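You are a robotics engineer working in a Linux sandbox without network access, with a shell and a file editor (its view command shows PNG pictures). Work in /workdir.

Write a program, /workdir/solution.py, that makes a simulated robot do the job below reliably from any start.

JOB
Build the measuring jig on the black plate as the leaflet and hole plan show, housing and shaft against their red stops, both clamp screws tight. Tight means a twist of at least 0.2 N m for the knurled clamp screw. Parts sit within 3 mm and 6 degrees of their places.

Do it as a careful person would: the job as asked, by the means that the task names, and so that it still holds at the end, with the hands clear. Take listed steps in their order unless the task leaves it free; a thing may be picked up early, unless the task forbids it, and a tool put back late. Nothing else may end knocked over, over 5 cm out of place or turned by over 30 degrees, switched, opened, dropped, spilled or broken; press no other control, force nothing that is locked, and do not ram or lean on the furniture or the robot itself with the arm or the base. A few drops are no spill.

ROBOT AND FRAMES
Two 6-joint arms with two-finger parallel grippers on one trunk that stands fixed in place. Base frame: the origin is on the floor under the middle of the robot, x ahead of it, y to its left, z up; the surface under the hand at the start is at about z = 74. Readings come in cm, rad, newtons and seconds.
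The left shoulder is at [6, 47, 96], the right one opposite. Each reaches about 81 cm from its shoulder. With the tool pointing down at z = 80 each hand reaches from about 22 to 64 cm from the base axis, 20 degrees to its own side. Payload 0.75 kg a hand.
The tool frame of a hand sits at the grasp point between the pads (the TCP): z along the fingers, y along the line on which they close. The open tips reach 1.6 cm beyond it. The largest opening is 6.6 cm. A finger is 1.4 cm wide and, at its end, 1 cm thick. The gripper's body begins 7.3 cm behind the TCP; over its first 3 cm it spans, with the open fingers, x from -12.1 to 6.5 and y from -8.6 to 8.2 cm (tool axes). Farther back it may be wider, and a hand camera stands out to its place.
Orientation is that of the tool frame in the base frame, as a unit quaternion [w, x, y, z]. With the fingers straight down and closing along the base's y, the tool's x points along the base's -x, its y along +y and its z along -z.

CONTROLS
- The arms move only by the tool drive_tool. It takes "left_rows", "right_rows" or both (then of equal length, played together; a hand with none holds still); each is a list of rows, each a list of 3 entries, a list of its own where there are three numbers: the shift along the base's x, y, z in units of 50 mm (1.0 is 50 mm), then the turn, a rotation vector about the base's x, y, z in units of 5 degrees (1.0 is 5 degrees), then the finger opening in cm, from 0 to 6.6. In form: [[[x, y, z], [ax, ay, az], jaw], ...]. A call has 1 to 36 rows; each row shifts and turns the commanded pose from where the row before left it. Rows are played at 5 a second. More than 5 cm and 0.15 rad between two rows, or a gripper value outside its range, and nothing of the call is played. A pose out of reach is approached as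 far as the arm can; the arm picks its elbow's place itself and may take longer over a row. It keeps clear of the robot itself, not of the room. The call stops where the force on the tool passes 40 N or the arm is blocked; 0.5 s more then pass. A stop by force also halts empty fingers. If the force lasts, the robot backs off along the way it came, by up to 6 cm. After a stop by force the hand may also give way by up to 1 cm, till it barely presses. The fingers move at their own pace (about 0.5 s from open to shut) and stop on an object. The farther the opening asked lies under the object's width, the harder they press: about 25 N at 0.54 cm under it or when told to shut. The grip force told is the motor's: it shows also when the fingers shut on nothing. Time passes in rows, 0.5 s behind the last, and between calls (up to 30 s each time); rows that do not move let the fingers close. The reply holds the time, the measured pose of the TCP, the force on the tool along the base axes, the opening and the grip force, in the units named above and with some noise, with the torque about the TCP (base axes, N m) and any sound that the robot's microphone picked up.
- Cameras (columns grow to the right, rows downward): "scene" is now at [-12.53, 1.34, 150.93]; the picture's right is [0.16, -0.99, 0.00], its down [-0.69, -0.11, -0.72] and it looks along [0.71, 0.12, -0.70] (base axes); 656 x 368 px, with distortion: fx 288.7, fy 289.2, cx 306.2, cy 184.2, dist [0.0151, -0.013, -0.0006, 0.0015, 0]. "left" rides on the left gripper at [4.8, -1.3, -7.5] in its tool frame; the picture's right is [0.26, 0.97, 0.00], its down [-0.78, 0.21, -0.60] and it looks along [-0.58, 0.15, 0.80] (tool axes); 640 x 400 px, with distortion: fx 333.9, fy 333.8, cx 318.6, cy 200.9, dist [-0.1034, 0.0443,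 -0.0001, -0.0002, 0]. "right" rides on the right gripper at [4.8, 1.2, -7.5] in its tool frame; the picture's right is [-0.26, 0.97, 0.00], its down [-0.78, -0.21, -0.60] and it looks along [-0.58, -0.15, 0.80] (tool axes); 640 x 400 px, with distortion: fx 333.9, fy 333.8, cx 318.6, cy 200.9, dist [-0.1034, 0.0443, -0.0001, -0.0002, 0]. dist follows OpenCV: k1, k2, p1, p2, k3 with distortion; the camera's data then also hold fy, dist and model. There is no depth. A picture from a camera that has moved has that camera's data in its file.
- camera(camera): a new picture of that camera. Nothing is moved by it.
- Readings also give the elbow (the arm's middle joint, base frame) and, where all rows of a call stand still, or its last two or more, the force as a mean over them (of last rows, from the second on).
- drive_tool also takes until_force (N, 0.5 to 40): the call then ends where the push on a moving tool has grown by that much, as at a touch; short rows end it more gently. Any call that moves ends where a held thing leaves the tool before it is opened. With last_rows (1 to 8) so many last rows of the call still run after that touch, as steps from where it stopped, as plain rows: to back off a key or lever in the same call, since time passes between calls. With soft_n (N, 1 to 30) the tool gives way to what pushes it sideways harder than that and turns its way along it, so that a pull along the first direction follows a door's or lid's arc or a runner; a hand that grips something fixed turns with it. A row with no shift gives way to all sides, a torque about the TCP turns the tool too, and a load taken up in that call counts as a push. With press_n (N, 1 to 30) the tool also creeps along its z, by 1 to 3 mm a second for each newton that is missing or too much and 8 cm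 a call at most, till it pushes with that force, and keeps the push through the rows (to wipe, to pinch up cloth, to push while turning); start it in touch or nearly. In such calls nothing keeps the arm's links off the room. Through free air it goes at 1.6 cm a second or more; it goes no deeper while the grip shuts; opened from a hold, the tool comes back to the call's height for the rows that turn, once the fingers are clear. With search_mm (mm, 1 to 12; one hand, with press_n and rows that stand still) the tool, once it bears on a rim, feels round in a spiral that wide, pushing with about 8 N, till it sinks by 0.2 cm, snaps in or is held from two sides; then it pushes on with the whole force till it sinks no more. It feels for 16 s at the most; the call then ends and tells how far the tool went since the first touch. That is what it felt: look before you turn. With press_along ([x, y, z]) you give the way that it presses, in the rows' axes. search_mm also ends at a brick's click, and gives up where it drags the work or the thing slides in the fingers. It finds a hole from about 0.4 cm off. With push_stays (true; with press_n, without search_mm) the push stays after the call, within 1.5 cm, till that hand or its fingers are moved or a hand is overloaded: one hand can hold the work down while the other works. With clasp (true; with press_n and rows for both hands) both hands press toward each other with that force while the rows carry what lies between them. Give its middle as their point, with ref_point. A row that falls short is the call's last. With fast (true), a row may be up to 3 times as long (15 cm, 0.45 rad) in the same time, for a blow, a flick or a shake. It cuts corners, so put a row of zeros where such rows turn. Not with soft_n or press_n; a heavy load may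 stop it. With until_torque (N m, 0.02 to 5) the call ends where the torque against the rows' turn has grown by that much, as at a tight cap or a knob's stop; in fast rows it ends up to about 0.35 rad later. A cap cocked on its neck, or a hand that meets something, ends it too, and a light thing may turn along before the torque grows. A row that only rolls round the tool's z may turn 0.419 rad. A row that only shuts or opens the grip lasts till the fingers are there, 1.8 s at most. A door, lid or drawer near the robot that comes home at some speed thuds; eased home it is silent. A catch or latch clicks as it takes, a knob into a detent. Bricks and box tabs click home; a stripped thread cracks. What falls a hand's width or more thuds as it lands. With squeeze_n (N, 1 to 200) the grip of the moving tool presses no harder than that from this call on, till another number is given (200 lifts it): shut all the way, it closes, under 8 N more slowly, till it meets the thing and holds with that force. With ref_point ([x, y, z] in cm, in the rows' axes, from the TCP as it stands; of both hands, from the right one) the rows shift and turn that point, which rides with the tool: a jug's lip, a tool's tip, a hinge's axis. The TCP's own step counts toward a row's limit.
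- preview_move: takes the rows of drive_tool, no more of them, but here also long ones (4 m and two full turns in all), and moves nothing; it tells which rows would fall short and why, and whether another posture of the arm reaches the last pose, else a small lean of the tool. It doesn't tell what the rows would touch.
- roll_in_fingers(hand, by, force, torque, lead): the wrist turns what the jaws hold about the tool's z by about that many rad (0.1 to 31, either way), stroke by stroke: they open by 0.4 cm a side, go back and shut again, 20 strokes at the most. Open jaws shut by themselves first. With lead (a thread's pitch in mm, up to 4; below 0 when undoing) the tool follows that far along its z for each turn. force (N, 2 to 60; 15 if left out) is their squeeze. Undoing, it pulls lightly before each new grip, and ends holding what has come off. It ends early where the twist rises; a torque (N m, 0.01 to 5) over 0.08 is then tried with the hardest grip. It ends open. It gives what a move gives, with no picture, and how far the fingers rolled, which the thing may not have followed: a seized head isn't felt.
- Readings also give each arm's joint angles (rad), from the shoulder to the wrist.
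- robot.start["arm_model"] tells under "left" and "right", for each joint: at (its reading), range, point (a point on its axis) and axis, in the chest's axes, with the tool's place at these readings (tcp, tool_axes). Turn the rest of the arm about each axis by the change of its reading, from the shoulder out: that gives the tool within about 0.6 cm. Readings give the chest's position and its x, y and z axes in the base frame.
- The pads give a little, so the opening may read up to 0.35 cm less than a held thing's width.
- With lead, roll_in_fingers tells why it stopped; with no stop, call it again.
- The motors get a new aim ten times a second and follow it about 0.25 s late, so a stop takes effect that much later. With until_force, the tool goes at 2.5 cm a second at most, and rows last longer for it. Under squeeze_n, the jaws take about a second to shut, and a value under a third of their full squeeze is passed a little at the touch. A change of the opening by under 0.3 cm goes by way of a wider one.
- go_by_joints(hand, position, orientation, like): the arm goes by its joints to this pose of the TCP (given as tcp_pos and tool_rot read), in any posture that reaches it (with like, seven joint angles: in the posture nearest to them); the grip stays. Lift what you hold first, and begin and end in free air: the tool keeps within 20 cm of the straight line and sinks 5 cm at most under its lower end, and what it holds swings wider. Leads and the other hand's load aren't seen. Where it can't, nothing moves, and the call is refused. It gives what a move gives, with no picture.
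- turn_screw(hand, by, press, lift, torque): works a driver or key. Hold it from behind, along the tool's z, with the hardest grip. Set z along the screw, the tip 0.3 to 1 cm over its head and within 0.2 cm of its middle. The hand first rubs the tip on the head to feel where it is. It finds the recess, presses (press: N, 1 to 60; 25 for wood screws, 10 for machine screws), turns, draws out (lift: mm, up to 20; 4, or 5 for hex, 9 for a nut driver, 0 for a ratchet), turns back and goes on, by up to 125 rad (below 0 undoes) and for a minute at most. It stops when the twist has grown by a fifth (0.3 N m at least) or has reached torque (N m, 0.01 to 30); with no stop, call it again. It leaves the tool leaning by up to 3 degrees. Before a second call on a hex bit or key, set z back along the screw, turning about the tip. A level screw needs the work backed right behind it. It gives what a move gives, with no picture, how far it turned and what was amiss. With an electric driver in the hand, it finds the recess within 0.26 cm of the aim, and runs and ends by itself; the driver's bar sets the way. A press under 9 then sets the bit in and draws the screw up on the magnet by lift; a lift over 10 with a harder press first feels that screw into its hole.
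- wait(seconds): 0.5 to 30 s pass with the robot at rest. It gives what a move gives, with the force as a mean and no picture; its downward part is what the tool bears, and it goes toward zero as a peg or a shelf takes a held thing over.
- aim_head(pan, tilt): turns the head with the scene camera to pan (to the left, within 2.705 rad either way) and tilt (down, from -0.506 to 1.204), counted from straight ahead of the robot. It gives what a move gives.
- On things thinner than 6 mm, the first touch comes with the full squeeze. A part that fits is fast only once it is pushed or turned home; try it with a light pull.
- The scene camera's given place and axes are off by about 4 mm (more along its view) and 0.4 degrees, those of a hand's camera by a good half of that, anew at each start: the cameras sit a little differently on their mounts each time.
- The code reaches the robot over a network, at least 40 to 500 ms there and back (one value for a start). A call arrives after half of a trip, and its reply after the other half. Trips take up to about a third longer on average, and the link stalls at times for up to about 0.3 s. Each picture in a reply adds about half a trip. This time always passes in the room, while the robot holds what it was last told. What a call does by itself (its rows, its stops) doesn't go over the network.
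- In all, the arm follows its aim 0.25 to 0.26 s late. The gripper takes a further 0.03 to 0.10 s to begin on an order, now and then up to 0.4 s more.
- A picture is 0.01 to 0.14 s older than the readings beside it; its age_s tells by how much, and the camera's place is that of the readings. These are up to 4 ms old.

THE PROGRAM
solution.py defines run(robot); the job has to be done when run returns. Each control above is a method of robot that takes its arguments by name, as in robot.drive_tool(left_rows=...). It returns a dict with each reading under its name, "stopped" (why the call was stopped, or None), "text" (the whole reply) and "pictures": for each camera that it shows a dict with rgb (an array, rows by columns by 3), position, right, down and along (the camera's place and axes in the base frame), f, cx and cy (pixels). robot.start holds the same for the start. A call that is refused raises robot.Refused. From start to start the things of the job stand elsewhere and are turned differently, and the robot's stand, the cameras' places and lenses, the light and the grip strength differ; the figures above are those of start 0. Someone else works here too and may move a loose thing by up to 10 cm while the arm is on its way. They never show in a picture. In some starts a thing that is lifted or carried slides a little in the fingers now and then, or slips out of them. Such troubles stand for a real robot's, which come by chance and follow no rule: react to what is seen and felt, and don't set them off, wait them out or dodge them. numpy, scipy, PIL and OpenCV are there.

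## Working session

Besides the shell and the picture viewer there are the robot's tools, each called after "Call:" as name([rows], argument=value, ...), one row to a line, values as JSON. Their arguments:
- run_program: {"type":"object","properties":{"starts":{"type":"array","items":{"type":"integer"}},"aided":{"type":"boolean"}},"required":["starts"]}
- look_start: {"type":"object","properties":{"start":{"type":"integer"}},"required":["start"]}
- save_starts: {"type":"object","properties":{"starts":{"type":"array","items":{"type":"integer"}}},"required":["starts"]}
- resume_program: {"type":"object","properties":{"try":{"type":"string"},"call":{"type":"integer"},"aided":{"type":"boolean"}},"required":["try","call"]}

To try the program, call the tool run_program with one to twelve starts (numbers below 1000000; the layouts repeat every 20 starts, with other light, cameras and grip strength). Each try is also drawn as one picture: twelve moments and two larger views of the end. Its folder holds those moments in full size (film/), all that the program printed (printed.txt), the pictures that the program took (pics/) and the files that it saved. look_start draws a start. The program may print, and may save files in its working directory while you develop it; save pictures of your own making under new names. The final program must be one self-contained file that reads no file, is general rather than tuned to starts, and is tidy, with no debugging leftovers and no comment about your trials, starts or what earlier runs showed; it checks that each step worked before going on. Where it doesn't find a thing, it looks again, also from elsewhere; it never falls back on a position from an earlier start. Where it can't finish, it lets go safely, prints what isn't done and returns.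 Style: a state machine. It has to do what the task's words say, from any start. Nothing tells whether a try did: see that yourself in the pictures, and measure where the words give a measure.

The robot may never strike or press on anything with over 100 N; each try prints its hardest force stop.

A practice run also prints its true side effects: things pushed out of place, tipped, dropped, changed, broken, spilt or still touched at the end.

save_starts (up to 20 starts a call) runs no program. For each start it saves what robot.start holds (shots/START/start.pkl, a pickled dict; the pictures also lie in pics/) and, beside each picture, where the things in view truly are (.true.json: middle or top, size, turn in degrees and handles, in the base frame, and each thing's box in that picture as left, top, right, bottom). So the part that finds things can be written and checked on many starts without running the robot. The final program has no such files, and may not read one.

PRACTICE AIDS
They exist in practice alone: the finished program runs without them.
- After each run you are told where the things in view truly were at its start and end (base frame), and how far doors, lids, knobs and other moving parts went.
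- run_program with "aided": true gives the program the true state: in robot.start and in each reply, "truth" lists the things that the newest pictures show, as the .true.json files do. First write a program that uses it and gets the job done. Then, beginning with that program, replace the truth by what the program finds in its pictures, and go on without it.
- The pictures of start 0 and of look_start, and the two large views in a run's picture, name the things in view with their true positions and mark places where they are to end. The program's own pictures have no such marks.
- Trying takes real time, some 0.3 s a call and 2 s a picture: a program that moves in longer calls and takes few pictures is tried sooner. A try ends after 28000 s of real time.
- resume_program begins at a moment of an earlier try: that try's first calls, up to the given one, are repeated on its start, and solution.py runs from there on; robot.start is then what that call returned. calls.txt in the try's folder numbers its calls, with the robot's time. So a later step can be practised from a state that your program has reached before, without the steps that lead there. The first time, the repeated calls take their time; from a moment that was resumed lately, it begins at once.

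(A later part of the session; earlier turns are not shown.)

```bash
cd /workdir && cat src/s45_find.py
```

```text
# ---------------------------------------------------------------------------------------------
# Finding things: colours in several views mark out space, shapes are laid into it, edges decide
# ---------------------------------------------------------------------------------------------

def colour_covers(view):
    """How surely each pixel shows the mat, and each of the things' colours."""
    red, blue, _ = chroma(view)
    mat = table_cover(view).astype(np.float32)

    def around(image):
        small = cv2.resize(image * mat, None, fx=0.25, fy=0.25, interpolation=cv2.INTER_AREA)
        return cv2.resize(cv2.GaussianBlur(small, (0, 0), 5), image.shape[::-1])

    weight = around(np.ones_like(mat)) + 1e-3
    mat *= ramp(-np.hypot(red - around(red) / weight, blue - around(blue) / weight), -0.2, -0.08)
    covers = {'mat': mat, 'blue': ramp(blue, 0.33, 0.5) * ramp(-red, 0.1, 0.3),
              'red': ramp(red, 0.45, 0.7) * ramp(blue, -0.45, -0.3),
              'green': ramp(-red, 0.4, 0.6) * ramp(-blue, 0.22, 0.38),
              'yellow': ramp(red, -0.2, -0.05) * ramp(-red, -0.6, -0.4) * ramp(-blue, 0.3, 0.5)}
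    covers['grey'] = np.maximum(1 - sum(covers.values()), 0)
    return covers


def depths(shape, pose, eye, rays, grow=0.0):
    """How far along each unit ray the posed shape begins."""
    eye, rays = apply(inverse(pose), eye[None])[0], rays @ pose[:3, :3]
    toward = shape.centre - eye
    near = toward @ toward - np.maximum(rays @ toward, 0) ** 2 < (shape.radius + 2 * grow) ** 2
    found = np.full(len(rays), np.inf)
    found[near] = shape.entry(eye, rays[near], grow)
    return found


def heights(bodies, spots):
    """Height of the topmost surface over each (x, y)."""
    eye = np.r_[spots.mean(0), 1e4]
    rays = unit(np.c_[spots, np.zeros(len(spots))] - eye)
    tops = [eye[Z] + rays[:, Z] * depths(shape, pose, eye, rays) for shape, pose in bodies]
    return np.max(tops + [np.full(len(spots), TABLE)], 0)


class Clues:
    """What a view shows beyond the known bodies, at half its resolution. Where one of them is the
    background (`backed`), a grey thing cannot be told from it."""

    def __init__(self, view, mat, walls, grow=0.2):
        self.view, self.eye, self.grow = view, place(view.pose), grow
        self.shape = view.grey[::2, ::2].shape
        self.rays = view.rays(2 * grid(*map(np.arange, self.shape))[:, ::-1])
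        self.covers = {colour: cover[::2, ::2].ravel() for colour, cover in colour_covers(view).items()}
        landing = self.eye + self.rays * ((TABLE - self.eye[Z]) / np.minimum(self.rays[:, Z], -1e-3))[:, None]
        self.backed = np.zeros(len(self.rays), bool)
        self.depth = np.where(within(mat, landing, 0.3), np.inf, 0)
        for (shape, pose), margin in [(body, 0.12) for body in view.fingers] + [(body, 1.0) for body in walls]:
            open_ = np.nonzero(self.depth)[0]
            self.depth[open_[np.isfinite(depths(shape, pose, self.eye, self.rays[open_], margin))]] = 0

    def explain(self, shape, pose, colour):
        """Account for a body. On a large flat top, what differs from it in brightness still counts."""
        depth = depths(shape, pose, self.eye, self.rays, self.grow)
        front = np.nonzero(depth < self.depth)[0]
        self.depth[front] = depth[front]
        self.covers[colour][front] = self.covers['grey'][front] = 0
        self.backed[front] = True
        if shape in (PLATE, PIN_RACK, SCREW_RACK):
            self.covers['yellow'][front] *= cv2.medianBlur(np.uint8(255 * self.covers['yellow'].reshape(self.shape)), 5).ravel()[front] / 255
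            local = apply(inverse(pose), self.eye + self.rays[front] * depth[front, None])
            top = shape.corners[shape.corners[:, Z] == shape.corners[:, Z].max()].max(0)
            top = front[(local[:, Z] > top[Z]) & (np.abs(local[:, :2]) < top[:2] - 0.5).all(1)]
            if len(top) > 200:
                shade = np.log(cv2.medianBlur(np.uint8(self.view.grey), 9)[::2, ::2].ravel()[top] + 8.0)
                self.backed[top] = False
                coloured = sum(self.covers[one][top] for one in ('blue', 'red', 'green', 'yellow'))
                self.covers['grey'][top] = ramp(np.abs(shade - np.median(shade)), 0.2, 0.45) * np.maximum(1 - coloured, 0)

    def weigh(self, points, colour):
        """For each point: how much this view has to say, and from -1 to 1 whether it shows the colour."""
        pixels, distance = self.view.pixels(points), length(points - self.eye.astype(points.dtype))
        inside, (columns, rows) = self.view.inside(pixels), (pixels.T / 2 + 0.5).astype(np.int32)
        cells = inside * (rows * self.shape[1] + columns)
        weight = inside * (distance < self.depth[cells] + 2 * self.grow) * np.minimum(28 / distance, 1.2) ** 2
        verdict = 1.3 * self.covers[colour] - 0.7 * self.covers['mat'] - 0.3
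        if colour == 'grey':
            weight *= 1 - 0.75 * self.backed[cells]
        else:
            verdict += 0.55 * self.covers['grey']
        return weight, verdict[cells]


def evidence(clues, points, colour):
    points, total, weights = np.asfortranarray(points, np.float32), 0.0, 0.3
    for one in clues:
        weight, verdict = one.weigh(points, colour)
        total, weights = total + weight * verdict, weights + weight
    return total / weights


def lay_into(kind, seed, field, ground):
    """The (score, pose) at which the kind best fills the field, for each way to lie and to face.
    A small thing close to a higher one may also lean or hang at any angle."""
    shape, small, found = kind.shape, kind.shape.radius < 5.3, []

    def rank(poses, feet, lie):
        if lie is not None:
            under = apply(poses, feet - shape.centre)
            poses[:, Z, 3] += (ground(under) - under[..., Z]).max(1)
        scores = field(apply(poses, kind.filling - shape.centre)).mean(1)
        scores -= np.maximum(field(apply(poses, kind.halo - shape.centre)), 0).mean(1)
        scores -= 0.08 if lie is None else 0.15 * length(poses[:, Z, :3] - lie[Z, :3])
        order = np.argsort(-scores)
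        return poses[order], scores[order]

    def improve(poses, feet, lie):
        lean = 0.2 * (small and feet is kind.feet)
        for spread in (1.0, 1.0, 0.6, 0.4, 0.2) if lie is not None and small else (1.4, 1.0, 1.0, 0.7, 0.5, 0.4, 0.3, 0.2, 0.1):
            poses = np.repeat(poses[:8], 24, 0)
            moves = RANDOM.normal(size=(len(poses), 6)) * spread * np.r_[np.full(3, 0.1 * shape.radius), lean, lean, 0.2]
            moves[::24], moves[::2, 3:5], moves[::3, 5] = 0, 0, 0
            poses[:, :3, 3] += moves[:, :3]
            poses[:, :3, :3] = Rotation.from_rotvec(moves[:, 3:]).as_matrix() @ poses[:, :3, :3]
            poses, scores = rank(poses, feet, lie)
        return scores[0], poses[0] @ shift(*-shape.centre)

    ways = [(lie, kind.feet) for lie in kind.lies]
    if kind.spigot and ground(seed) > TABLE + 1.5:
        ways.append((UPRIGHT, kind.feet[kind.feet[:, Z] > shape.corners[:, Z].min() + kind.spigot - 0.02]))
    filled = field.points[(field.values.ravel() > 0.6 * field.values.max()) & (length(field.points[:, :2] - seed) < 2)]
    if small and ground.values.max() > TABLE + 1 and len(filled):
        ways.append((None, kind.feet))
    for lie, feet in ways:
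        if lie is None:
            poses = shift(*RANDOM.choice(filled, 2000).T)
            poses[:, :3, :3] = Rotation.from_quat(RANDOM.normal(size=(2000, 4))).as_matrix()
            poses = poses @ shift(*(shape.centre - RANDOM.choice(kind.filling, 2000)).T)
        else:
            steps = np.linspace(-0.6, 0.6, 7) * min(shape.radius, 6)
            spots = grid(steps, steps, [0] if abs(lie[Z, Z]) == 1 and len(kind.twins) > 2 else np.arange(0, 360, 15) * DEG)
            poses = shift(seed[X] + spots[:, 0], seed[Y] + spots[:, 1]) @ turn(Z, spots[:, 2]) @ lie
        poses, scores = rank(poses, feet, lie)
        poses = poses[scores > max(scores[0] - 0.3, -0.1)]
        for _ in range(4):
            if len(poses):
                alike = np.einsum('pij,tij->pt', poses[:, :3, :3], poses[0, :3, :3] @ kind.twins[:, :3, :3]).max(1) > 2.2
                found.append(improve(poses[alike], feet, lie))
                poses = poses[~alike]
    return found


def recognise(kinds, seed, clues, bodies):
    """The likeliest (merit, thing) of these kinds around the seed."""
    reach = max(kind.shape.radius + 0.6 * min(kind.shape.radius, 6) for kind in kinds) + 0.5
    step = max(0.17, reach / 36)
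    ground = Lookup(lambda spots: heights(bodies, spots), seed[:2] - reach, seed[:2] + reach, step)
    probes = np.c_[seed[:2] + min(reach / 3, 3) * grid([-1, 0, 1], [-1, 0, 1]), np.full(9, ground(seed) + 1.2)]
    says = np.array([one.weigh(probes, 'grey')[0].sum() for one in clues])
    clues = [clues[k] for k in np.argsort(-says)[:6] if says[k] > 0.5]
    if not clues:
        return 0.0, None
    field = Lookup(lambda points: evidence(clues, points, kinds[0].colour) * (points[:, Z] > ground(points) - step / 2),
                   np.r_[seed[:2] - reach, TABLE - step], np.r_[seed[:2] + reach, min(ground.values.max() + 7, 8)], step)
    guesses = sorted([(score, pose, kind) for kind in kinds for score, pose in lay_into(kind, seed, field, ground)],
                     key=lambda guess: -guess[0])
    guesses = [guess for guess in guesses[:10] if guess[0] > max(0.1, guesses[0][0] - 0.25)]
    views, results = [one.view for one in clues], []
    for stage, count in enumerate((10, 3)):
        results = []
        for score, pose, kind in guesses[:count]:
            lean = 0.004 if kind.shape.radius > 5.3 else 0.08
            reaches = (0.3, 0.2, 0.12, 0.08) if stage else np.geomspace(0.3 + 0.08 * kind.shape.radius, 0.2, 4 if lean > 0.01 else 8)
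            pose, support, extent = fit(kind.shape, pose, views[:3 + 2 * stage], (0.4, 0.4, 0.15, lean, lean, 0.3), bodies, reaches)
            DEBUG and print('      ', kind.name, seed, '%.2f %.2f %.0f' % (score, support, extent), place(pose), pose[2, :3], stage)
            results.append((support * extent / (extent + 3) + 0.25 * score, score, pose, kind))
        results.sort(key=lambda result: -result[0])
        guesses = [result[1:] for result in results if result[0] > max(0.45, results[0][0] - 0.15)]
    return (results[0][0], Thing(results[0][3], results[0][2])) if results else (0.0, None)


def find_things(clues, known, centre, reach):
    """The things within reach of the centre that the clues show and that are not known yet, and
    the places where something shows that is not recognised."""
    things, doubts = list(known), []

    def missing(kinds):
        return [kind for kind in kinds if sum(thing.kind is kind for thing in things) < kind.count]

    def taken(seed, among):
        return any(thing.shape.distance(apply(inverse(thing.pose), np.r_[seed, thing.middle()[Z]][None]))[0] < 0.5
                   for thing in among if thing.kind is not PIN_RACKS)

    for one in clues:
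        one.explain(PLATE, UPRIGHT, 'grey')
        for thing in things:
            one.explain(thing.shape, thing.pose, thing.kind.colour)
    for group in LOOKALIKES:
        if not missing(group):
            continue
        bodies = [(PLATE, UPRIGHT)] + [(thing.shape, thing.pose) for thing in things]
        ground = Lookup(lambda spots: heights(bodies, spots), centre - reach, centre + reach, 0.6)
        blur = 0.3 * group[0].shape.radius / ground.step
        strength = np.max([evidence(clues, np.c_[ground.points, ground.values.ravel() + lift], group[0].colour)
                           for lift in (0.6, 1.9, 4.0, 6.0)[:4 if SCREWS in missing(group) else 2]], 0).reshape(ground.size)
        strength = ramp(strength, 0.2, 0.6)
        strength = cv2.GaussianBlur(strength, (0, 0), blur) - cv2.GaussianBlur(strength, (0, 0), 3.5 * blur)
        DEBUG and MAPS.append(strength)
        peaks = np.nonzero(((strength == cv2.dilate(strength, np.ones((5, 5)))) & (strength > 0.08)).ravel())[0]
        for seed in ground.points[peaks[np.argsort(-strength.ravel()[peaks])][:sum(kind.count for kind in missing(group)) + 4]]:
            if missing(group) and not taken(seed, [thing for thing in things if thing.kind in group]):
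                for _ in range(3):
                    merit, thing = recognise(missing(group), seed, clues, bodies)
                    if not 0.3 < merit < 0.66 or thing.shape.radius < 5.3:
                        break
                if merit > 0.66:
                    things.append(thing)
                    bodies.append((thing.shape, thing.pose))
                    for one in clues:
                        one.explain(thing.shape, thing.pose, thing.kind.colour)
                else:
                    doubts.append((merit, seed, group))
        if missing([PIN_RACKS]):
            break
    doubts = [seed for _, seed, group in sorted(doubts, key=lambda doubt: -doubt[0])
              if missing(group) and not taken(seed, things)]
    return things[len(known):], doubts
DEBUG = False; MAPS = []
def LOG(*a): print(*a)
```

```bash
cd /workdir && cat src/s50_cell.py
```

```text
# ---------------------------------------------------------------------------------------------
# The robot among the things: safe ways and good places to look from
# ---------------------------------------------------------------------------------------------

TABLE_HEIGHT = 74.0
SKY = 9.0
PARKED = np.array([0.0, -0.15, 2.1, 0.0, 1.19, 0.0])


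def headings():
    """Orientations of the tool to look with, for an arm that reaches out along x."""
    angles = np.vstack([grid([0], [0], np.arange(0, 360, 40)),
                        grid([0, -50, 50, -100, 100], [22, 42], np.arange(0, 360, 40))]) * DEG
    return turn(Z, angles[:, 0]) @ turn(Y, -angles[:, 1]) @ FINGERS_DOWN @ turn(Z, angles[:, 2] + angles[:, 0])


HEADINGS = headings()


def within_limits(joints, margin=0.0):
    return ((joints >= JOINT_LOW + margin) & (joints <= JOINT_HIGH - margin)).all(-1)


def joint_path(arm, stations):
    """Readings from one station to the next, a row apart; slower toward the end."""
    path = []
    for start, end in zip(stations[:-1], stations[1:]):
        probe = arm.tool(np.linspace(start, end, 6))
        steps = gap(probe[:-1], probe[1:])
        count = max(length(steps[:, :3]).sum() / 3.8, length(steps[:, 3:]).sum() / 0.125, np.abs(end - start).max() / 0.15)
        path += list(np.linspace(start, end, int(count) + 2)[1:])
    before = path[-2] if len(path) > 1 else stations[0]
    return np.array(path[:-1] + [0.3 * before + 0.7 * path[-1], path[-1]])


class Cell:
    """Only one arm is out at a time; the other is parked over its own side of the table."""

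    def __init__(self, robot):
        self.robot = robot
        self.arms = [Arm(robot, side) for side in ('left', 'right')]
        for arm in self.arms:
            arm.base = shift(z=TABLE - TABLE_HEIGHT)
        self.calibration, self.working = None, None
        self.sheets, self.things, self.views = [], [], []
        self.mat, self.seen_mat = None, PLATE.corners[:, :2]

    def bodies(self, but=None):
        return bodies_of(thing for thing in self.things if thing is not but)

    def walls(self, arm):
        """What stands higher than the work."""
        base = self.arms[0].base
        bodies = [(SHEET, pose) for pose in self.sheets] + [(DECK, base)] + [(TURRET, base @ one.shoulder) for one in self.arms]
        return bodies + [(PARKED_ARM, base @ one.shoulder) for one in self.arms if one is not arm]

    def outline(self, arm):
        """Points of the hand and of what it holds, and the room that they need."""
        points, needs = hand_points(arm.opening)
        if arm.held is None:
            return points, needs
        skin = apply(arm.grip, arm.held.shape.skin[::3])
        return np.vstack([points, skin]), np.r_[needs, np.full(len(skin), 0.1)]

    def rise(self, arm):
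        """Lift the hand above the work: straight up, or else from the shoulder."""
        missing = SKY - apply(arm.tool(), self.outline(arm)[0])[:, Z].min()
        if missing > 1.0:
            path = arm.line(shift(z=missing) @ arm.tool(), 1.5)
            if not within_limits(path, -0.08).all():
                path = np.linspace(arm.joints, arm.joints - [0, missing / 40, 0, 0, 0, 0], len(path) + 1)[1:]
            arm.follow(path, learn=False)

    def travel(self, arm, goal):
        """Go to these readings through the free air above the work."""
        if self.working not in (None, arm):
            self.park(self.working)
        self.working = arm
        self.rise(arm)
        if not arm.aim_known:
            arm.find_aim()
        points, needs = self.outline(arm)
        ends = np.array([arm.joints, goal])
        raised, folded = ends - [0, 0.17, 0, 0, 0, 0], ends.copy()
        folded[:, 1:3] = PARKED[1:3] - [0.1, 0.2]
        ways = []
        for vias in ([], raised[:1], raised[1:], raised, folded[:1], folded[1:], folded):
            path = joint_path(arm, [ends[0], *vias, goal])
            room = clearance(arm.tool(np.vstack([ends[0], path])), points, needs + 1.5, self.walls(arm), SKY - 2.5)
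            ways.append((min(room.min() - min(room[0], room[-1], 0) + 0.4, 0), -len(ways), path))
            if ways[-1][0] == 0:
                break
        shortfall, _, path = max(ways, key=lambda way: way[:2])
        if shortfall < -1.2:
            raise Setback('no free way for the %s arm' % arm.side)
        if not arm.follow(path):
            raise Setback('the %s arm was stopped: %s' % (arm.side, arm.reply['stopped'] or 'out of reach'))

    def park(self, arm):
        self.working = arm
        arm.trim = np.zeros(6)
        self.travel(arm, PARKED)
        self.working = None

    def draw_back(self):
        """From the start poses: fold each arm toward its own shoulder first, then swing it out."""
        for arm in self.arms:
            arm.find_aim()
            arm.follow(joint_path(arm, [arm.joints, np.r_[arm.joints[0], PARKED[1:]] - [0, 0.05, 0.1, 0, 0, 0]]), learn=False)
        for arm in self.arms:
            self.park(arm)

    def head_view(self, base):
        picture = self.robot.camera(camera='scene')['pictures']['scene']
        return View(picture, base @ camera_pose(picture))

    def find_work(self):
        """Find the plate, the sheets and the mat with the head camera, make the plate the world, and
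        calibrate both arms on it."""
        for pan, tilt in ((0, 0.8), (0.3, 0.72), (-0.3, 0.72), (0, 0.6), (0, 0.95)):
            self.robot.aim_head(pan=pan, tilt=tilt)
            view = self.head_view(np.eye(4))
            plate = find_plate(view, TABLE_HEIGHT)
            sheets = [] if plate is None else find_sheets(view, plate)
            if len(sheets) == 2:
                break
        else:
            raise Setback('the plate and its sheets do not show')
        self.calibration, self.views = Calibration(self.arms, inverse(plate)), []
        for arm in self.arms:
            self.sheets = [arm.base @ sheet for sheet in sheets]
            self.calibrate(arm)
        view.pose = arm.base @ view.pose
        self.sheets, self.mat = [arm.base @ sheet for sheet in sheets], mat_outline(bare_mat([view]), self.seen_mat)

    def viewpoints(self, arm, targets, distance, margin=0.0):
        """Readings from which the hand's camera looks down at one of the targets from about that far."""
        away = targets - place(arm.foot(arm.base, arm.errors))
        tools = (turn(Z, np.arctan2(away[:, Y], away[:, X]))[:, None] @ HEADINGS).reshape(-1, 4, 4)
        cameras = tools @ arm.lens()
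        along = cameras[:, :3, Z]
        tools[:, :3, 3] = np.repeat(targets, len(HEADINGS), 0) - distance * along - place(cameras)
        points, needs = (values[::4] for values in hand_points(FULL_OPENING))
        lowest = tools[:, Z, 3] + (tools[:, Z, :3] @ points.T).min(1)
        tools[:, :3, 3] += along * (np.maximum(SKY + margin - lowest, 0) / np.minimum(along[:, Z], -0.1))[:, None]
        joints = arm.joints_for(tools)
        good = within_limits(joints, 0.1) & (along[:, Z] < -0.55)
        good[good] = clearance(tools[good], points, needs + 2 + margin, self.walls(arm), TABLE - 5) > 0
        return joints[good]

    def sights(self, arm, tools, spots, opening=FULL_OPENING):
        """For each pose of the tool and each spot: how well the spot shows, and the direction to it."""
        local = apply(inverse(tools), spots)
        camera = Camera(self.robot.start['pictures'][arm.side], arm.lens())
        seen = camera.inside(camera.pixels(local), 25)
        seen[seen] = ~hidden(finger_bodies(np.eye(4), opening), place(camera.pose), local[seen], 0.3)
        sight = spots - place(tools @ camera.pose)[:, None]
        return seen * np.minimum((22 / length(sight)) ** 2, 1.5) * ramp(-unit(sight)[..., Z], 0.35, 0.65), unit(sight)

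    def look_from(self, arm, joints):
        self.travel(arm, joints)
        arm.set_jaw(FULL_OPENING, 1 if arm.opening > FULL_OPENING - 0.3 else 4)
        return HandView(arm)

    def sight_plate(self, view):
        """Add the view to the calibration if it shows the plate's rings."""
        settled = self.calibration.count(view.arm) >= 3
        guess = view.pose if settled else guess_from_lattice(view)
        found = None if guess is None else pose_from_rings(view, guess, PLAIN_HOLES, (1.0, 0.05))
        if found is not None and found[2] >= 8:
            self.calibration.add(view.arm, *found[:2])
            for one in self.views + [view]:
                one.update()

    def calibrate(self, arm, wanted=5):
        """Look at the plate from postures that differ as much as they can."""
        taken = []
        while self.calibration.count(arm) < wanted:
            if len(taken) == 3 * wanted:
                raise Setback('the %s camera does not find the holes of the plate' % arm.side)
            rough = self.calibration.count(arm) < 2
            joints = self.viewpoints(arm, grid([-2, 2], [-4, 0, 4], [0]), 25 if rough else 20, 6 if rough else 1)
            quality = self.sights(arm, arm.tool(joints), PLAIN_HOLES)[0].sum(1)
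            merit = np.minimum(quality / quality.max(), 1.0 if rough else 0.65) * 6 - 0.25 * length(joints - arm.joints)
            if taken:
                merit += np.minimum(length((joints[:, None] - taken) * [2, 2, 2, 1.5, 1.5, 0.7]).min(1), 2.0)
            taken.append(joints[merit.argmax()])
            view = self.look_from(arm, taken[-1])
            self.sight_plate(view)
            self.views.append(view)

    def plan_views(self, spots, count, interest=1.0, seen=1.0, arms=None, distance=27.0):
        """The (arm, readings) that add most to what the views so far, where `seen`, show of these spots."""
        targets = spots[np.unique((spots / 10).round(), axis=0, return_index=True)[1]] if len(spots) > 20 else spots.mean(0)[None]
        targets = targets + RANDOM.normal(size=targets.shape) * [1, 1, 0]
        choices = [(arm, self.viewpoints(arm, targets, distance)) for arm in arms or self.arms]
        choices = [(arm, joints[::len(joints) // 500 + 1]) for arm, joints in choices if len(joints)]
        if not choices:
            raise Setback('there is no place to look from')
        weights, ways = map(np.concatenate, zip(*[self.sights(arm, arm.tool(joints), spots) for arm, joints in choices]))
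        choices = [(arm, one) for arm, joints in choices for one in joints]
        ease = np.array([(1.0 if self.working in (None, arm) else 0.8) / (1 + 0.03 * np.abs(one[3:] - PARKED[3:]).sum())
                         for arm, one in choices])
        known = np.tile(0.08 * np.eye(3), (len(spots), 1, 1))

        def learn(weight, way):
            known[:] += weight[:, None, None] * (np.eye(3) - way[:, :, None] * way[:, None, :])

        for view in self.views:
            weight, way = self.sights(view.arm, view.tool[None], spots)
            learn(weight[0] * seen, way[0])
        chosen = []
        for _ in range(count):
            doubt = np.linalg.inv(known)
            gains = np.log1p(weights * (np.trace(doubt, 0, 1, 2) - np.einsum('csi,sij,csj->cs', ways, doubt, ways, optimize=True)))
            best = ((gains * interest).sum(1) * ease).argmax()
            learn(weights[best], ways[best])
            chosen.append(choices[best])
        return sorted(chosen, key=lambda choice: (choice[0] is not self.working, choice[0].side, abs(choice[1][0])))

    def open_mat(self, step):
        """Points over the mat, a little beyond its seen edges, that lie before the sheets and in reach."""
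        spots = grid(np.arange(-40, 50, step), np.arange(-80, 80, step), [TABLE + 1])
        good = within(self.mat, spots, -1)
        good &= np.min([length(spots - place(arm.base @ arm.shoulder)) for arm in self.arms], 0) < 78
        for sheet in self.sheets:
            local = apply(inverse(sheet), spots)
            good &= (local[:, X] < -1) | ((np.abs(local[:, Y]) > 22) & (local[:, X] < 4))
        return spots[good]

    def glance(self, spots):
        """How much each spot calls for a closer look, judged by the head camera."""
        if self.working:
            self.park(self.working)
        view = self.head_view(self.arms[0].base)
        clues = Clues(view, self.mat, self.walls(None), 1.0)
        for shape, pose in self.bodies():
            clues.explain(shape, pose, 'grey')
        around = (spots[:, None] + grid(*[np.linspace(-2, 2, 9)] * 2, [0])).reshape(-1, 3)
        weight, bare = clues.weigh(around, 'mat')[0], seen_as(view, table_cover(view))(around)
        clear = weight * (hidden(self.bodies(), place(view.pose), around, 1.0) == 0) > 0
        strange = ((bare < 0.5) * clear).reshape(len(spots), -1).sum(1)
        return 0.02 + 0.25 * (1 - clear.reshape(len(spots), -1).mean(1)) + np.interp(strange, [0, 4, 50, 81], [0, 1, 1, 0.3])

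    def lacking(self, kinds):
        return [kind for kind in kinds if sum(thing.kind is kind for thing in self.things) < kind.count]

    def search(self, kinds, near=None, rounds=6):
        """Look until all things of these kinds are known: first around a place, if one is given, then
        everywhere, and again from other sides where something shows that isn't recognised."""
        doubts = []
        for attempt in range(rounds):
            spots, centre, reach = self.open_mat(3.5), np.zeros(2), np.array([45.0, 75.0])
            if near is not None and attempt < 2:
                spots, centre, reach = spots[length(spots[:, :2] - near[:2]) < 13], near[:2], 18.0
                interest, count = 1 / (1 + (length(spots[:, :2] - centre) / 7) ** 2), 2
            else:
                interest, count = self.glance(spots), 3 if self.things else 10
            doubtful = np.any([length(spots[:, :2] - doubt) < 3 for doubt in doubts[:3]] + [np.zeros(len(spots), bool)], 0)
            plan = self.plan_views(spots, count, interest + 2 * doubtful, 1 - 0.8 * doubtful, distance=24 if doubts else 27)
            self.views += [self.look_from(arm, joints) for arm, joints in plan]
            if not self.things:
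                bare = bare_mat(self.views)
                self.sheets = [settle_sheet(sheet, bare) for sheet in self.sheets]
            self.seen_mat = mat_outline(bare_mat(self.views), self.seen_mat)
            clues = [Clues(view, self.seen_mat, self.walls(view.arm)) for view in self.views]
            found, doubts = find_things(clues, self.things, centre, reach)
            self.things += found
            LOG('search', attempt, len(self.views), [kind.name for kind in self.lacking(kinds)], np.array(doubts[:4]).round().tolist())
            if not self.lacking(kinds):
                return
        raise Setback('not found: ' + ', '.join(kind.name for kind in self.lacking(kinds)))
```

```bash
cd /workdir && cat src/s55_plan.py src/s70_job.py
```

```text
# ---------------------------------------------------------------------------------------------
# Planning: which arm takes a thing how, and where it is set down on the way if need be
# ---------------------------------------------------------------------------------------------

STEEPEST_LEAN, STEEPEST_JAWS = 62 * DEG, 35 * DEG
STOPOVER_COST, UNCHECKED_COST = 5.0, 1.0

Move = collections.namedtuple('Move', 'cost thing arm tool hold width seat')
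Sweep = collections.namedtuple('Sweep', 'cost thing arm start end')


def backed_off(tools, distance):
    """Poses on the way in and out: midway between straight up and back along the fingers."""
    return moved(tools, distance * unit(UP - tools[..., :3, Z]))


def wrists(arm, tools):
    """Where the wrist is for these poses, counted from the shoulder."""
    return place(tools) - HAND * tools[:, :3, Z] - place(arm.foot(arm.base, arm.errors))


def strain(arm, tools):
    """How awkward these poses are for the arm; infinite where it cannot take them and rise from them."""
    costs, wrist = np.full(len(tools), np.inf), wrists(arm, tools)
    index = np.nonzero((length(wrist) < 59.5) & (length(wrist + 9.5 * UP) < 59.9) & (length(wrist[:, :2]) > 14)
                       & (-tools[:, Z, Z] > np.cos(STEEPEST_LEAN)) & (np.abs(tools[:, Z, Y]) < np.sin(STEEPEST_JAWS)))[0]
    joints = arm.joints_for(tools[index])
    _, _, bend, roll, pitch, spin = joints.T
    costs[index] = np.where(within_limits(joints, 0.07), 0, np.inf) + (
        (np.arccos(np.clip(-tools[index, Z, Z], -1, 1)) / 0.7) ** 2 + 8 * tools[index, Z, Y] ** 2 + 0.3 * roll ** 2
        + 1.5 * ramp(-bend, -0.85, -0.4) + ramp(-pitch, -0.65, -0.3) + ramp(pitch, 1.85, 2.05) + ramp(np.abs(spin), 2.6, 2.9))
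    return costs


def bodies_of(things):
    return [(PLATE, UPRIGHT)] + [(thing.shape, thing.pose) for thing in things]


def distance_to(bodies, points):
    return np.min([shape.distance(apply(inverse(pose), points)) for shape, pose in bodies] + [np.full(len(points), np.inf)], 0)


class Planner:
    """Plans for one thing among the others, which are those of the cell unless they are given."""

    def __init__(self, cell, thing, others=None):
        self.cell, self.thing, self.kind = cell, thing, thing.kind
        self.others = [other for other in (cell.things if others is None else others) if other is not thing]
        self.obstacles = bodies_of(self.others) + cell.walls(None)[:-2]
        self.open_holes = PLAIN_HOLES[heights(bodies_of(self.others), PLAIN_HOLES[:, :2]) < 0.1]

    def crowding(self, pose, tools, openings):
        """How tight it is for the hand at these poses, and on its ways in and out, with the thing in that pose."""
        around = [body for body in self.obstacles if distance_to([body], place(pose)[None])[0] < 28]
        room = np.full(len(tools), 0.4)
        for opening in np.unique(openings):
            points, needs = hand_points(opening)
            for way, itself in [(tools, 0), (backed_off(tools, 1.5), 1), (backed_off(tools, 3.2), 1),
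                                (backed_off(tools, 5), 1), (moved(tools, 2 * UP), 0), (moved(tools, 4.5 * UP), 0)]:
                index = np.nonzero((openings == opening) & (room > 0))[0]
                if len(index):
                    room[index] = np.minimum(room[index], clearance(
                        way[index], points, needs, around + [(self.kind.shape, pose)] * itself, enough=0.4))
        return np.where(room > 0, 1.5 * (1 - room / 0.4) ** 2, np.inf)

    def blindness(self, arm, pose, tools):
        """A cost for seeing few of the plate's rings from just above these poses."""
        if not len(tools) or length(PLAIN_HOLES[:, :2] - place(pose)[:2]).min() > 3:
            return 0.0
        return 1.2 * np.exp(-self.cell.sights(arm, moved(tools, 3 * UP), self.open_holes, 2.0)[0].sum(1) / 4)

    def tools(self, pose, holds):
        """The tool's poses for each hold and each of the thing's stances in this pose."""
        return self.kind.levelled(pose) @ self.kind.stances @ holds[:, None]

    def costs(self, pose, exact=True, holds=None, widths=None):
        """For each arm and hold: the least cost of having the thing in this pose, and the tool's pose then."""
        holds, widths = (self.kind.holds, self.kind.widths) if holds is None else (holds, widths)
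        tools = self.tools(pose, holds)
        flat = tools.reshape(-1, 4, 4)
        costs = np.array([strain(arm, flat) for arm in self.cell.arms])
        if exact:
            index = np.nonzero(np.isfinite(costs).any(0))[0]
            costs[:, index] += self.crowding(pose, flat[index], np.repeat(widths + JAW_ROOM, tools.shape[1])[index])
            for arm, own in zip(self.cell.arms, costs):
                own[np.isfinite(own)] += self.blindness(arm, pose, flat[np.isfinite(own)])
        else:
            costs += UNCHECKED_COST
        costs = costs.reshape((-1,) + tools.shape[:2]) + self.kind.stance_costs
        return costs.min(2), tools[np.arange(len(holds)), costs.argmin(2)]

    def grasp_cost(self, pose):
        """About the least cost of taking the thing from this pose."""
        kind = self.kind
        for some in np.split(np.argsort((self.costs(pose, False)[0] + kind.hold_costs).min(0)), [6, 30]):
            cost = (self.costs(pose, True, kind.holds[some], kind.widths[some])[0] + kind.hold_costs[some]).min(initial=np.inf)
            if np.isfinite(cost):
                break
        return cost

    def seat_costs(self, seat, exact):
        loose = [(other.shape, other.pose) for other in self.others if other.seat is None and other.kind.loose]
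        blocked = exact and distance_to(loose, apply(seat.pose, self.kind.shape.skin)).min() < 0.5
        return self.costs(seat.pose, exact)[0] + (np.inf if blocked else 0.0)

    def free_spots(self, count):
        """Places on the mat with room for the thing: some between the arms, some near it."""
        spots = self.cell.open_mat(1.0)
        spots = spots[within(self.cell.seen_mat, spots, 5.5) & ((spots[:, X] < 0) | (np.abs(spots[:, Y]) > 30))]
        room = np.minimum(distance_to(self.obstacles, spots), self.kind.shape.radius + 4)
        spots, room = spots[room > 4.5], room[room > 4.5]
        reaches = np.array([length(spots - place(arm.base @ arm.shoulder)) for arm in self.cell.arms])
        prices = np.array([reaches.max(0), length(spots - self.thing.middle()) + 2 * np.abs(reaches.min(0) - 46)]) - 1.5 * room
        chosen = []
        for k in range(min(count, len(spots))):
            chosen.append(spots[prices[k % 2].argmin()])
            prices += 100 * (length(spots - chosen[-1]) < 7)
        return np.reshape(chosen, (-1, 3)) * [1, 1, 0] + TABLE * UP

    def stopovers(self):
        """Seats in which the thing can wait: in spare holes of the plate, or lying on the mat."""
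        kind, seats = self.kind, []
        if kind.spigot and kind is not SCREWS:
            taken = bodies_of(self.others)[1:] + [(seat.kind.shape, seat.pose) for seat in JIG]
            seats += [in_hole(kind, name, yaw) for name, hole in HOLES.items() for yaw in range(0, 1 if kind.round else 180, 30)
                      if distance_to(taken, hole + np.arange(0.5, 5)[:, None] * UP).min() > 1.55]
        for spot, lie in itertools.product(self.free_spots(6), kind.lies if kind.spigot else kind.lies[:1]):
            if not kind.spigot or abs(lie[Z, Z]) < 0.5:
                lying = lie @ shift(*-kind.shape.centre)
                lying = shift(z=-apply(lying, kind.shape.corners)[:, Z].min()) @ lying
                for pose in shift(*spot) @ ROUND[::2] @ lying:
                    skin = apply(pose, kind.shape.skin[::4])
                    if distance_to(self.obstacles, skin).min() > 1.2 and within(self.cell.seen_mat, skin, 1.0).all():
                        seats.append(Seat(kind, pose, 'the mat'))
        return [seat for seat in seats if length(seat.miss(self.thing.pose) * np.repeat([1, 5], 3)) > 1.5]

    def first_move(self, goal, direct=True):
        """The first move on the best route to the goal, or None. Unless the route is to be direct, the
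        thing will wait at its first stopover, and it does not matter what is in the way of the goal now."""
        kind = self.kind
        start, tools = self.costs(self.thing.pose)
        start = start + kind.hold_costs
        seats, table, exact = [goal], [self.seat_costs(goal, direct)], {0}
        if not np.isfinite(start).any() or not np.isfinite(table[0]).any():
            return None
        if not direct or (start + table[0]).min() > STOPOVER_COST + 2:
            seats += self.stopovers()
            table += [self.seat_costs(seat, False) for seat in seats[1:]]
        table = np.array(table)
        while len(exact) < 40:
            onward = [np.r_[0, np.full(len(seats) - 1, np.inf)]]
            for _ in range(3):
                carried = (table + onward[-1][:, None, None]).min(0)
                onward.append(np.r_[0, STOPOVER_COST + (table[1:] + kind.hold_costs + carried).min((1, 2), initial=np.inf)])
            totals = start + table + onward.pop()[:, None, None]
            totals[0] += 0 if direct else np.inf
            first, arm, hold = np.unravel_index(totals.argmin(), totals.shape)
            if not np.isfinite(totals.min()):
                return None
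            route = [first]
            while route[-1] != 0:
                route.append((table[route[-1]] + kind.hold_costs + table + onward.pop()[:, None, None]).min((1, 2)).argmin())
            if exact.issuperset(route):
                return Move(totals.min(), self.thing, self.cell.arms[arm], tools[arm, hold], kind.holds[hold],
                            kind.widths[hold], seats[first])
            for k in set(route) - exact:
                table[k] = self.seat_costs(seats[k], True)
            exact.update(route)

    def outcomes(self):
        """Ways to push the lying thing by one of its ends: where, which way, how far, and its pose then."""
        pose, middle = self.thing.pose, self.thing.middle()
        spread = (apply(pose, self.kind.shape.skin) - middle) * [1, 1, 0]
        axis = np.linalg.svd(spread - spread.mean(0), full_matrices=False)[2][0]
        half = np.abs(spread @ axis).max()
        for end, angle, share in itertools.product((-half, half), (60, 90, 120, -60, -90, -120), (0.6, 1.0, 1.4)):
            way, distance = turn(Z, angle * DEG)[:3, :3] @ axis, share * max(half, 3)
            spot, pivot = middle + 0.65 * end * axis, middle - 0.5 * end * axis
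            before, after = spot - pivot, spot + distance * way - pivot
            yield spot, way, distance, (shift(*(spot + distance * way)) @ turn(Z, np.arctan2(np.cross(before, after)[Z], before @ after))
                                        @ shift(*-spot) @ pose)

    def stroke(self, arm, spot, way, distance):
        """The easiest (cost, start, end) of the shut fingers for such a push."""
        points, needs = hand_points(0.0)
        away = spot - place(arm.base @ arm.shoulder)
        angles = grid([-25, 0, 25], np.arange(0, 52, 7), [0, 45, -45, 90, -90, 160, -160]) * DEG
        tools = (turn(Z, np.arctan2(away[Y], away[X]) + angles[:, 0]) @ turn(Y, -angles[:, 1]) @ FINGERS_DOWN
                 @ turn(Z, angles[:, 2]) @ shift(*-PAD) @ shift(z=-0.8))
        floor = max(apply(self.thing.pose, self.kind.shape.corners)[:, Z].min(), TABLE)
        starts = moved(tools, spot * [1, 1, 0] + (floor + 0.25 - apply(tools, FINGER_POINTS)[..., Z].min(1))[:, None] * UP)
        for _ in range(16):
            touching = clearance(starts, points[::2], 0.4, [(self.kind.shape, self.thing.pose)], 2 * TABLE) < 0
            starts[touching] = moved(starts[touching], -0.35 * way)
        ends = moved(starts, (distance + 0.5) * way)
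        costs = strain(arm, starts) + strain(arm, ends)
        for tools in (starts, moved(starts, distance / 2 * way), ends, moved(starts, 3 * UP), moved(ends, 3 * UP)):
            index = np.nonzero(np.isfinite(costs))[0]
            costs[index] += np.where(clearance(tools[index], points, needs, self.obstacles) > 0, 0, np.inf)
        return costs.min(), starts[costs.argmin()], ends[costs.argmin()]

    def sweep(self):
        """A push with the fingertips that brings a thing that cannot be taken nearer to that, or None."""
        def stretch(pose):
            tools = self.tools(pose, self.kind.holds).reshape(-1, 4, 4)
            tools = tools[(tools[:, Z, Z] < -0.75) & (np.abs(tools[:, Z, Y]) < 0.3)]
            return min(length(wrists(arm, tools)).min(initial=99) for arm in self.cell.arms)

        raised = shift(z=0.4)
        outcomes = [outcome for outcome in self.outcomes()
                    if distance_to(self.obstacles, apply(raised @ outcome[3], self.kind.shape.skin)).min() > 0.3]
        sweeps = []
        for spot, way, distance, after in sorted(outcomes, key=lambda outcome: stretch(outcome[3])):
            for arm in self.cell.arms:
                cost, start, end = self.stroke(arm, spot, way, distance)
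                if np.isfinite(cost):
                    cost = 0.3 * cost + min(self.grasp_cost(after), 10) + 0.5 * stretch(after) + RANDOM.uniform(0, self.thing.mishaps)
                    sweeps.append(Sweep(cost, self.thing, arm, start, end))
            if len(sweeps) >= 6:
                break
        return min(sweeps, key=lambda sweep: sweep.cost, default=None)


# ---------------------------------------------------------------------------------------------
# The job
# ---------------------------------------------------------------------------------------------

class Foreman:
    """Decides what is to be moved next."""

    def __init__(self, cell):
        self.cell, self.checked = cell, {}

    def loose(self):
        return [thing for thing in self.cell.things if thing.kind.loose and thing.seat is None]

    def open_seats(self):
        return [seat for seat in JIG if all(thing.seat is not seat for thing in self.cell.things)]

    def aside(self, thing):
        """A move that takes the thing to where it can wait, or else a sweep that helps toward that."""
        planner = Planner(self.cell, thing)
        seat = next(seat for seat in self.open_seats() if seat.kind is thing.kind)
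        return planner.first_move(seat, direct=False) or planner.sweep()

    def early_move(self):
        """Bring out a thing that the jig would stand in the way of by the time that it is needed."""
        for thing in self.loose():
            if self.checked.get(thing) is not thing.pose and thing.mishaps < 4:
                seats = self.open_seats()
                before = seats[:max(k for k, seat in enumerate(seats) if seat.kind is thing.kind)]
                gone = {seat.kind for seat in before} - {thing.kind}
                then = [other for other in self.cell.things if other.seat or other.kind not in gone]
                later = Planner(self.cell, thing, then + [Thing(seat.kind, seat.pose) for seat in before]).grasp_cost(thing.pose)
                hindered = later > 5 and later >= Planner(self.cell, thing, then).grasp_cost(thing.pose) + 1
                move = self.aside(thing) if hindered else None
                if move:
                    return move
                self.checked[thing] = thing.pose

    def next_move(self, seat):
        """A move toward filling the seat: with a thing for it, or with one that is in the way."""
        things = [thing for thing in self.loose() if thing.kind is seat.kind]
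        moves = list(filter(None, (Planner(self.cell, thing).first_move(seat) for thing in things)))
        if moves:
            return min(moves, key=lambda move: move.cost + 3 * move.thing.mishaps)
        for thing in things:
            nearness = {other: min(length(other.middle() - at) for at in (thing.middle(), place(seat.pose)))
                        for other in self.loose() if other is not thing}
            near = sorted((other for other in nearness if nearness[other] < 14), key=nearness.get)[:4]
            for count in range(1, len(near) + 1):
                if Planner(self.cell, thing, [other for other in self.cell.things if other not in near[:count]]).first_move(seat):
                    move = self.aside(near[count - 1])
                    if move:
                        return move
        return next(filter(None, (Planner(self.cell, thing).sweep() for thing in things)), None)
```

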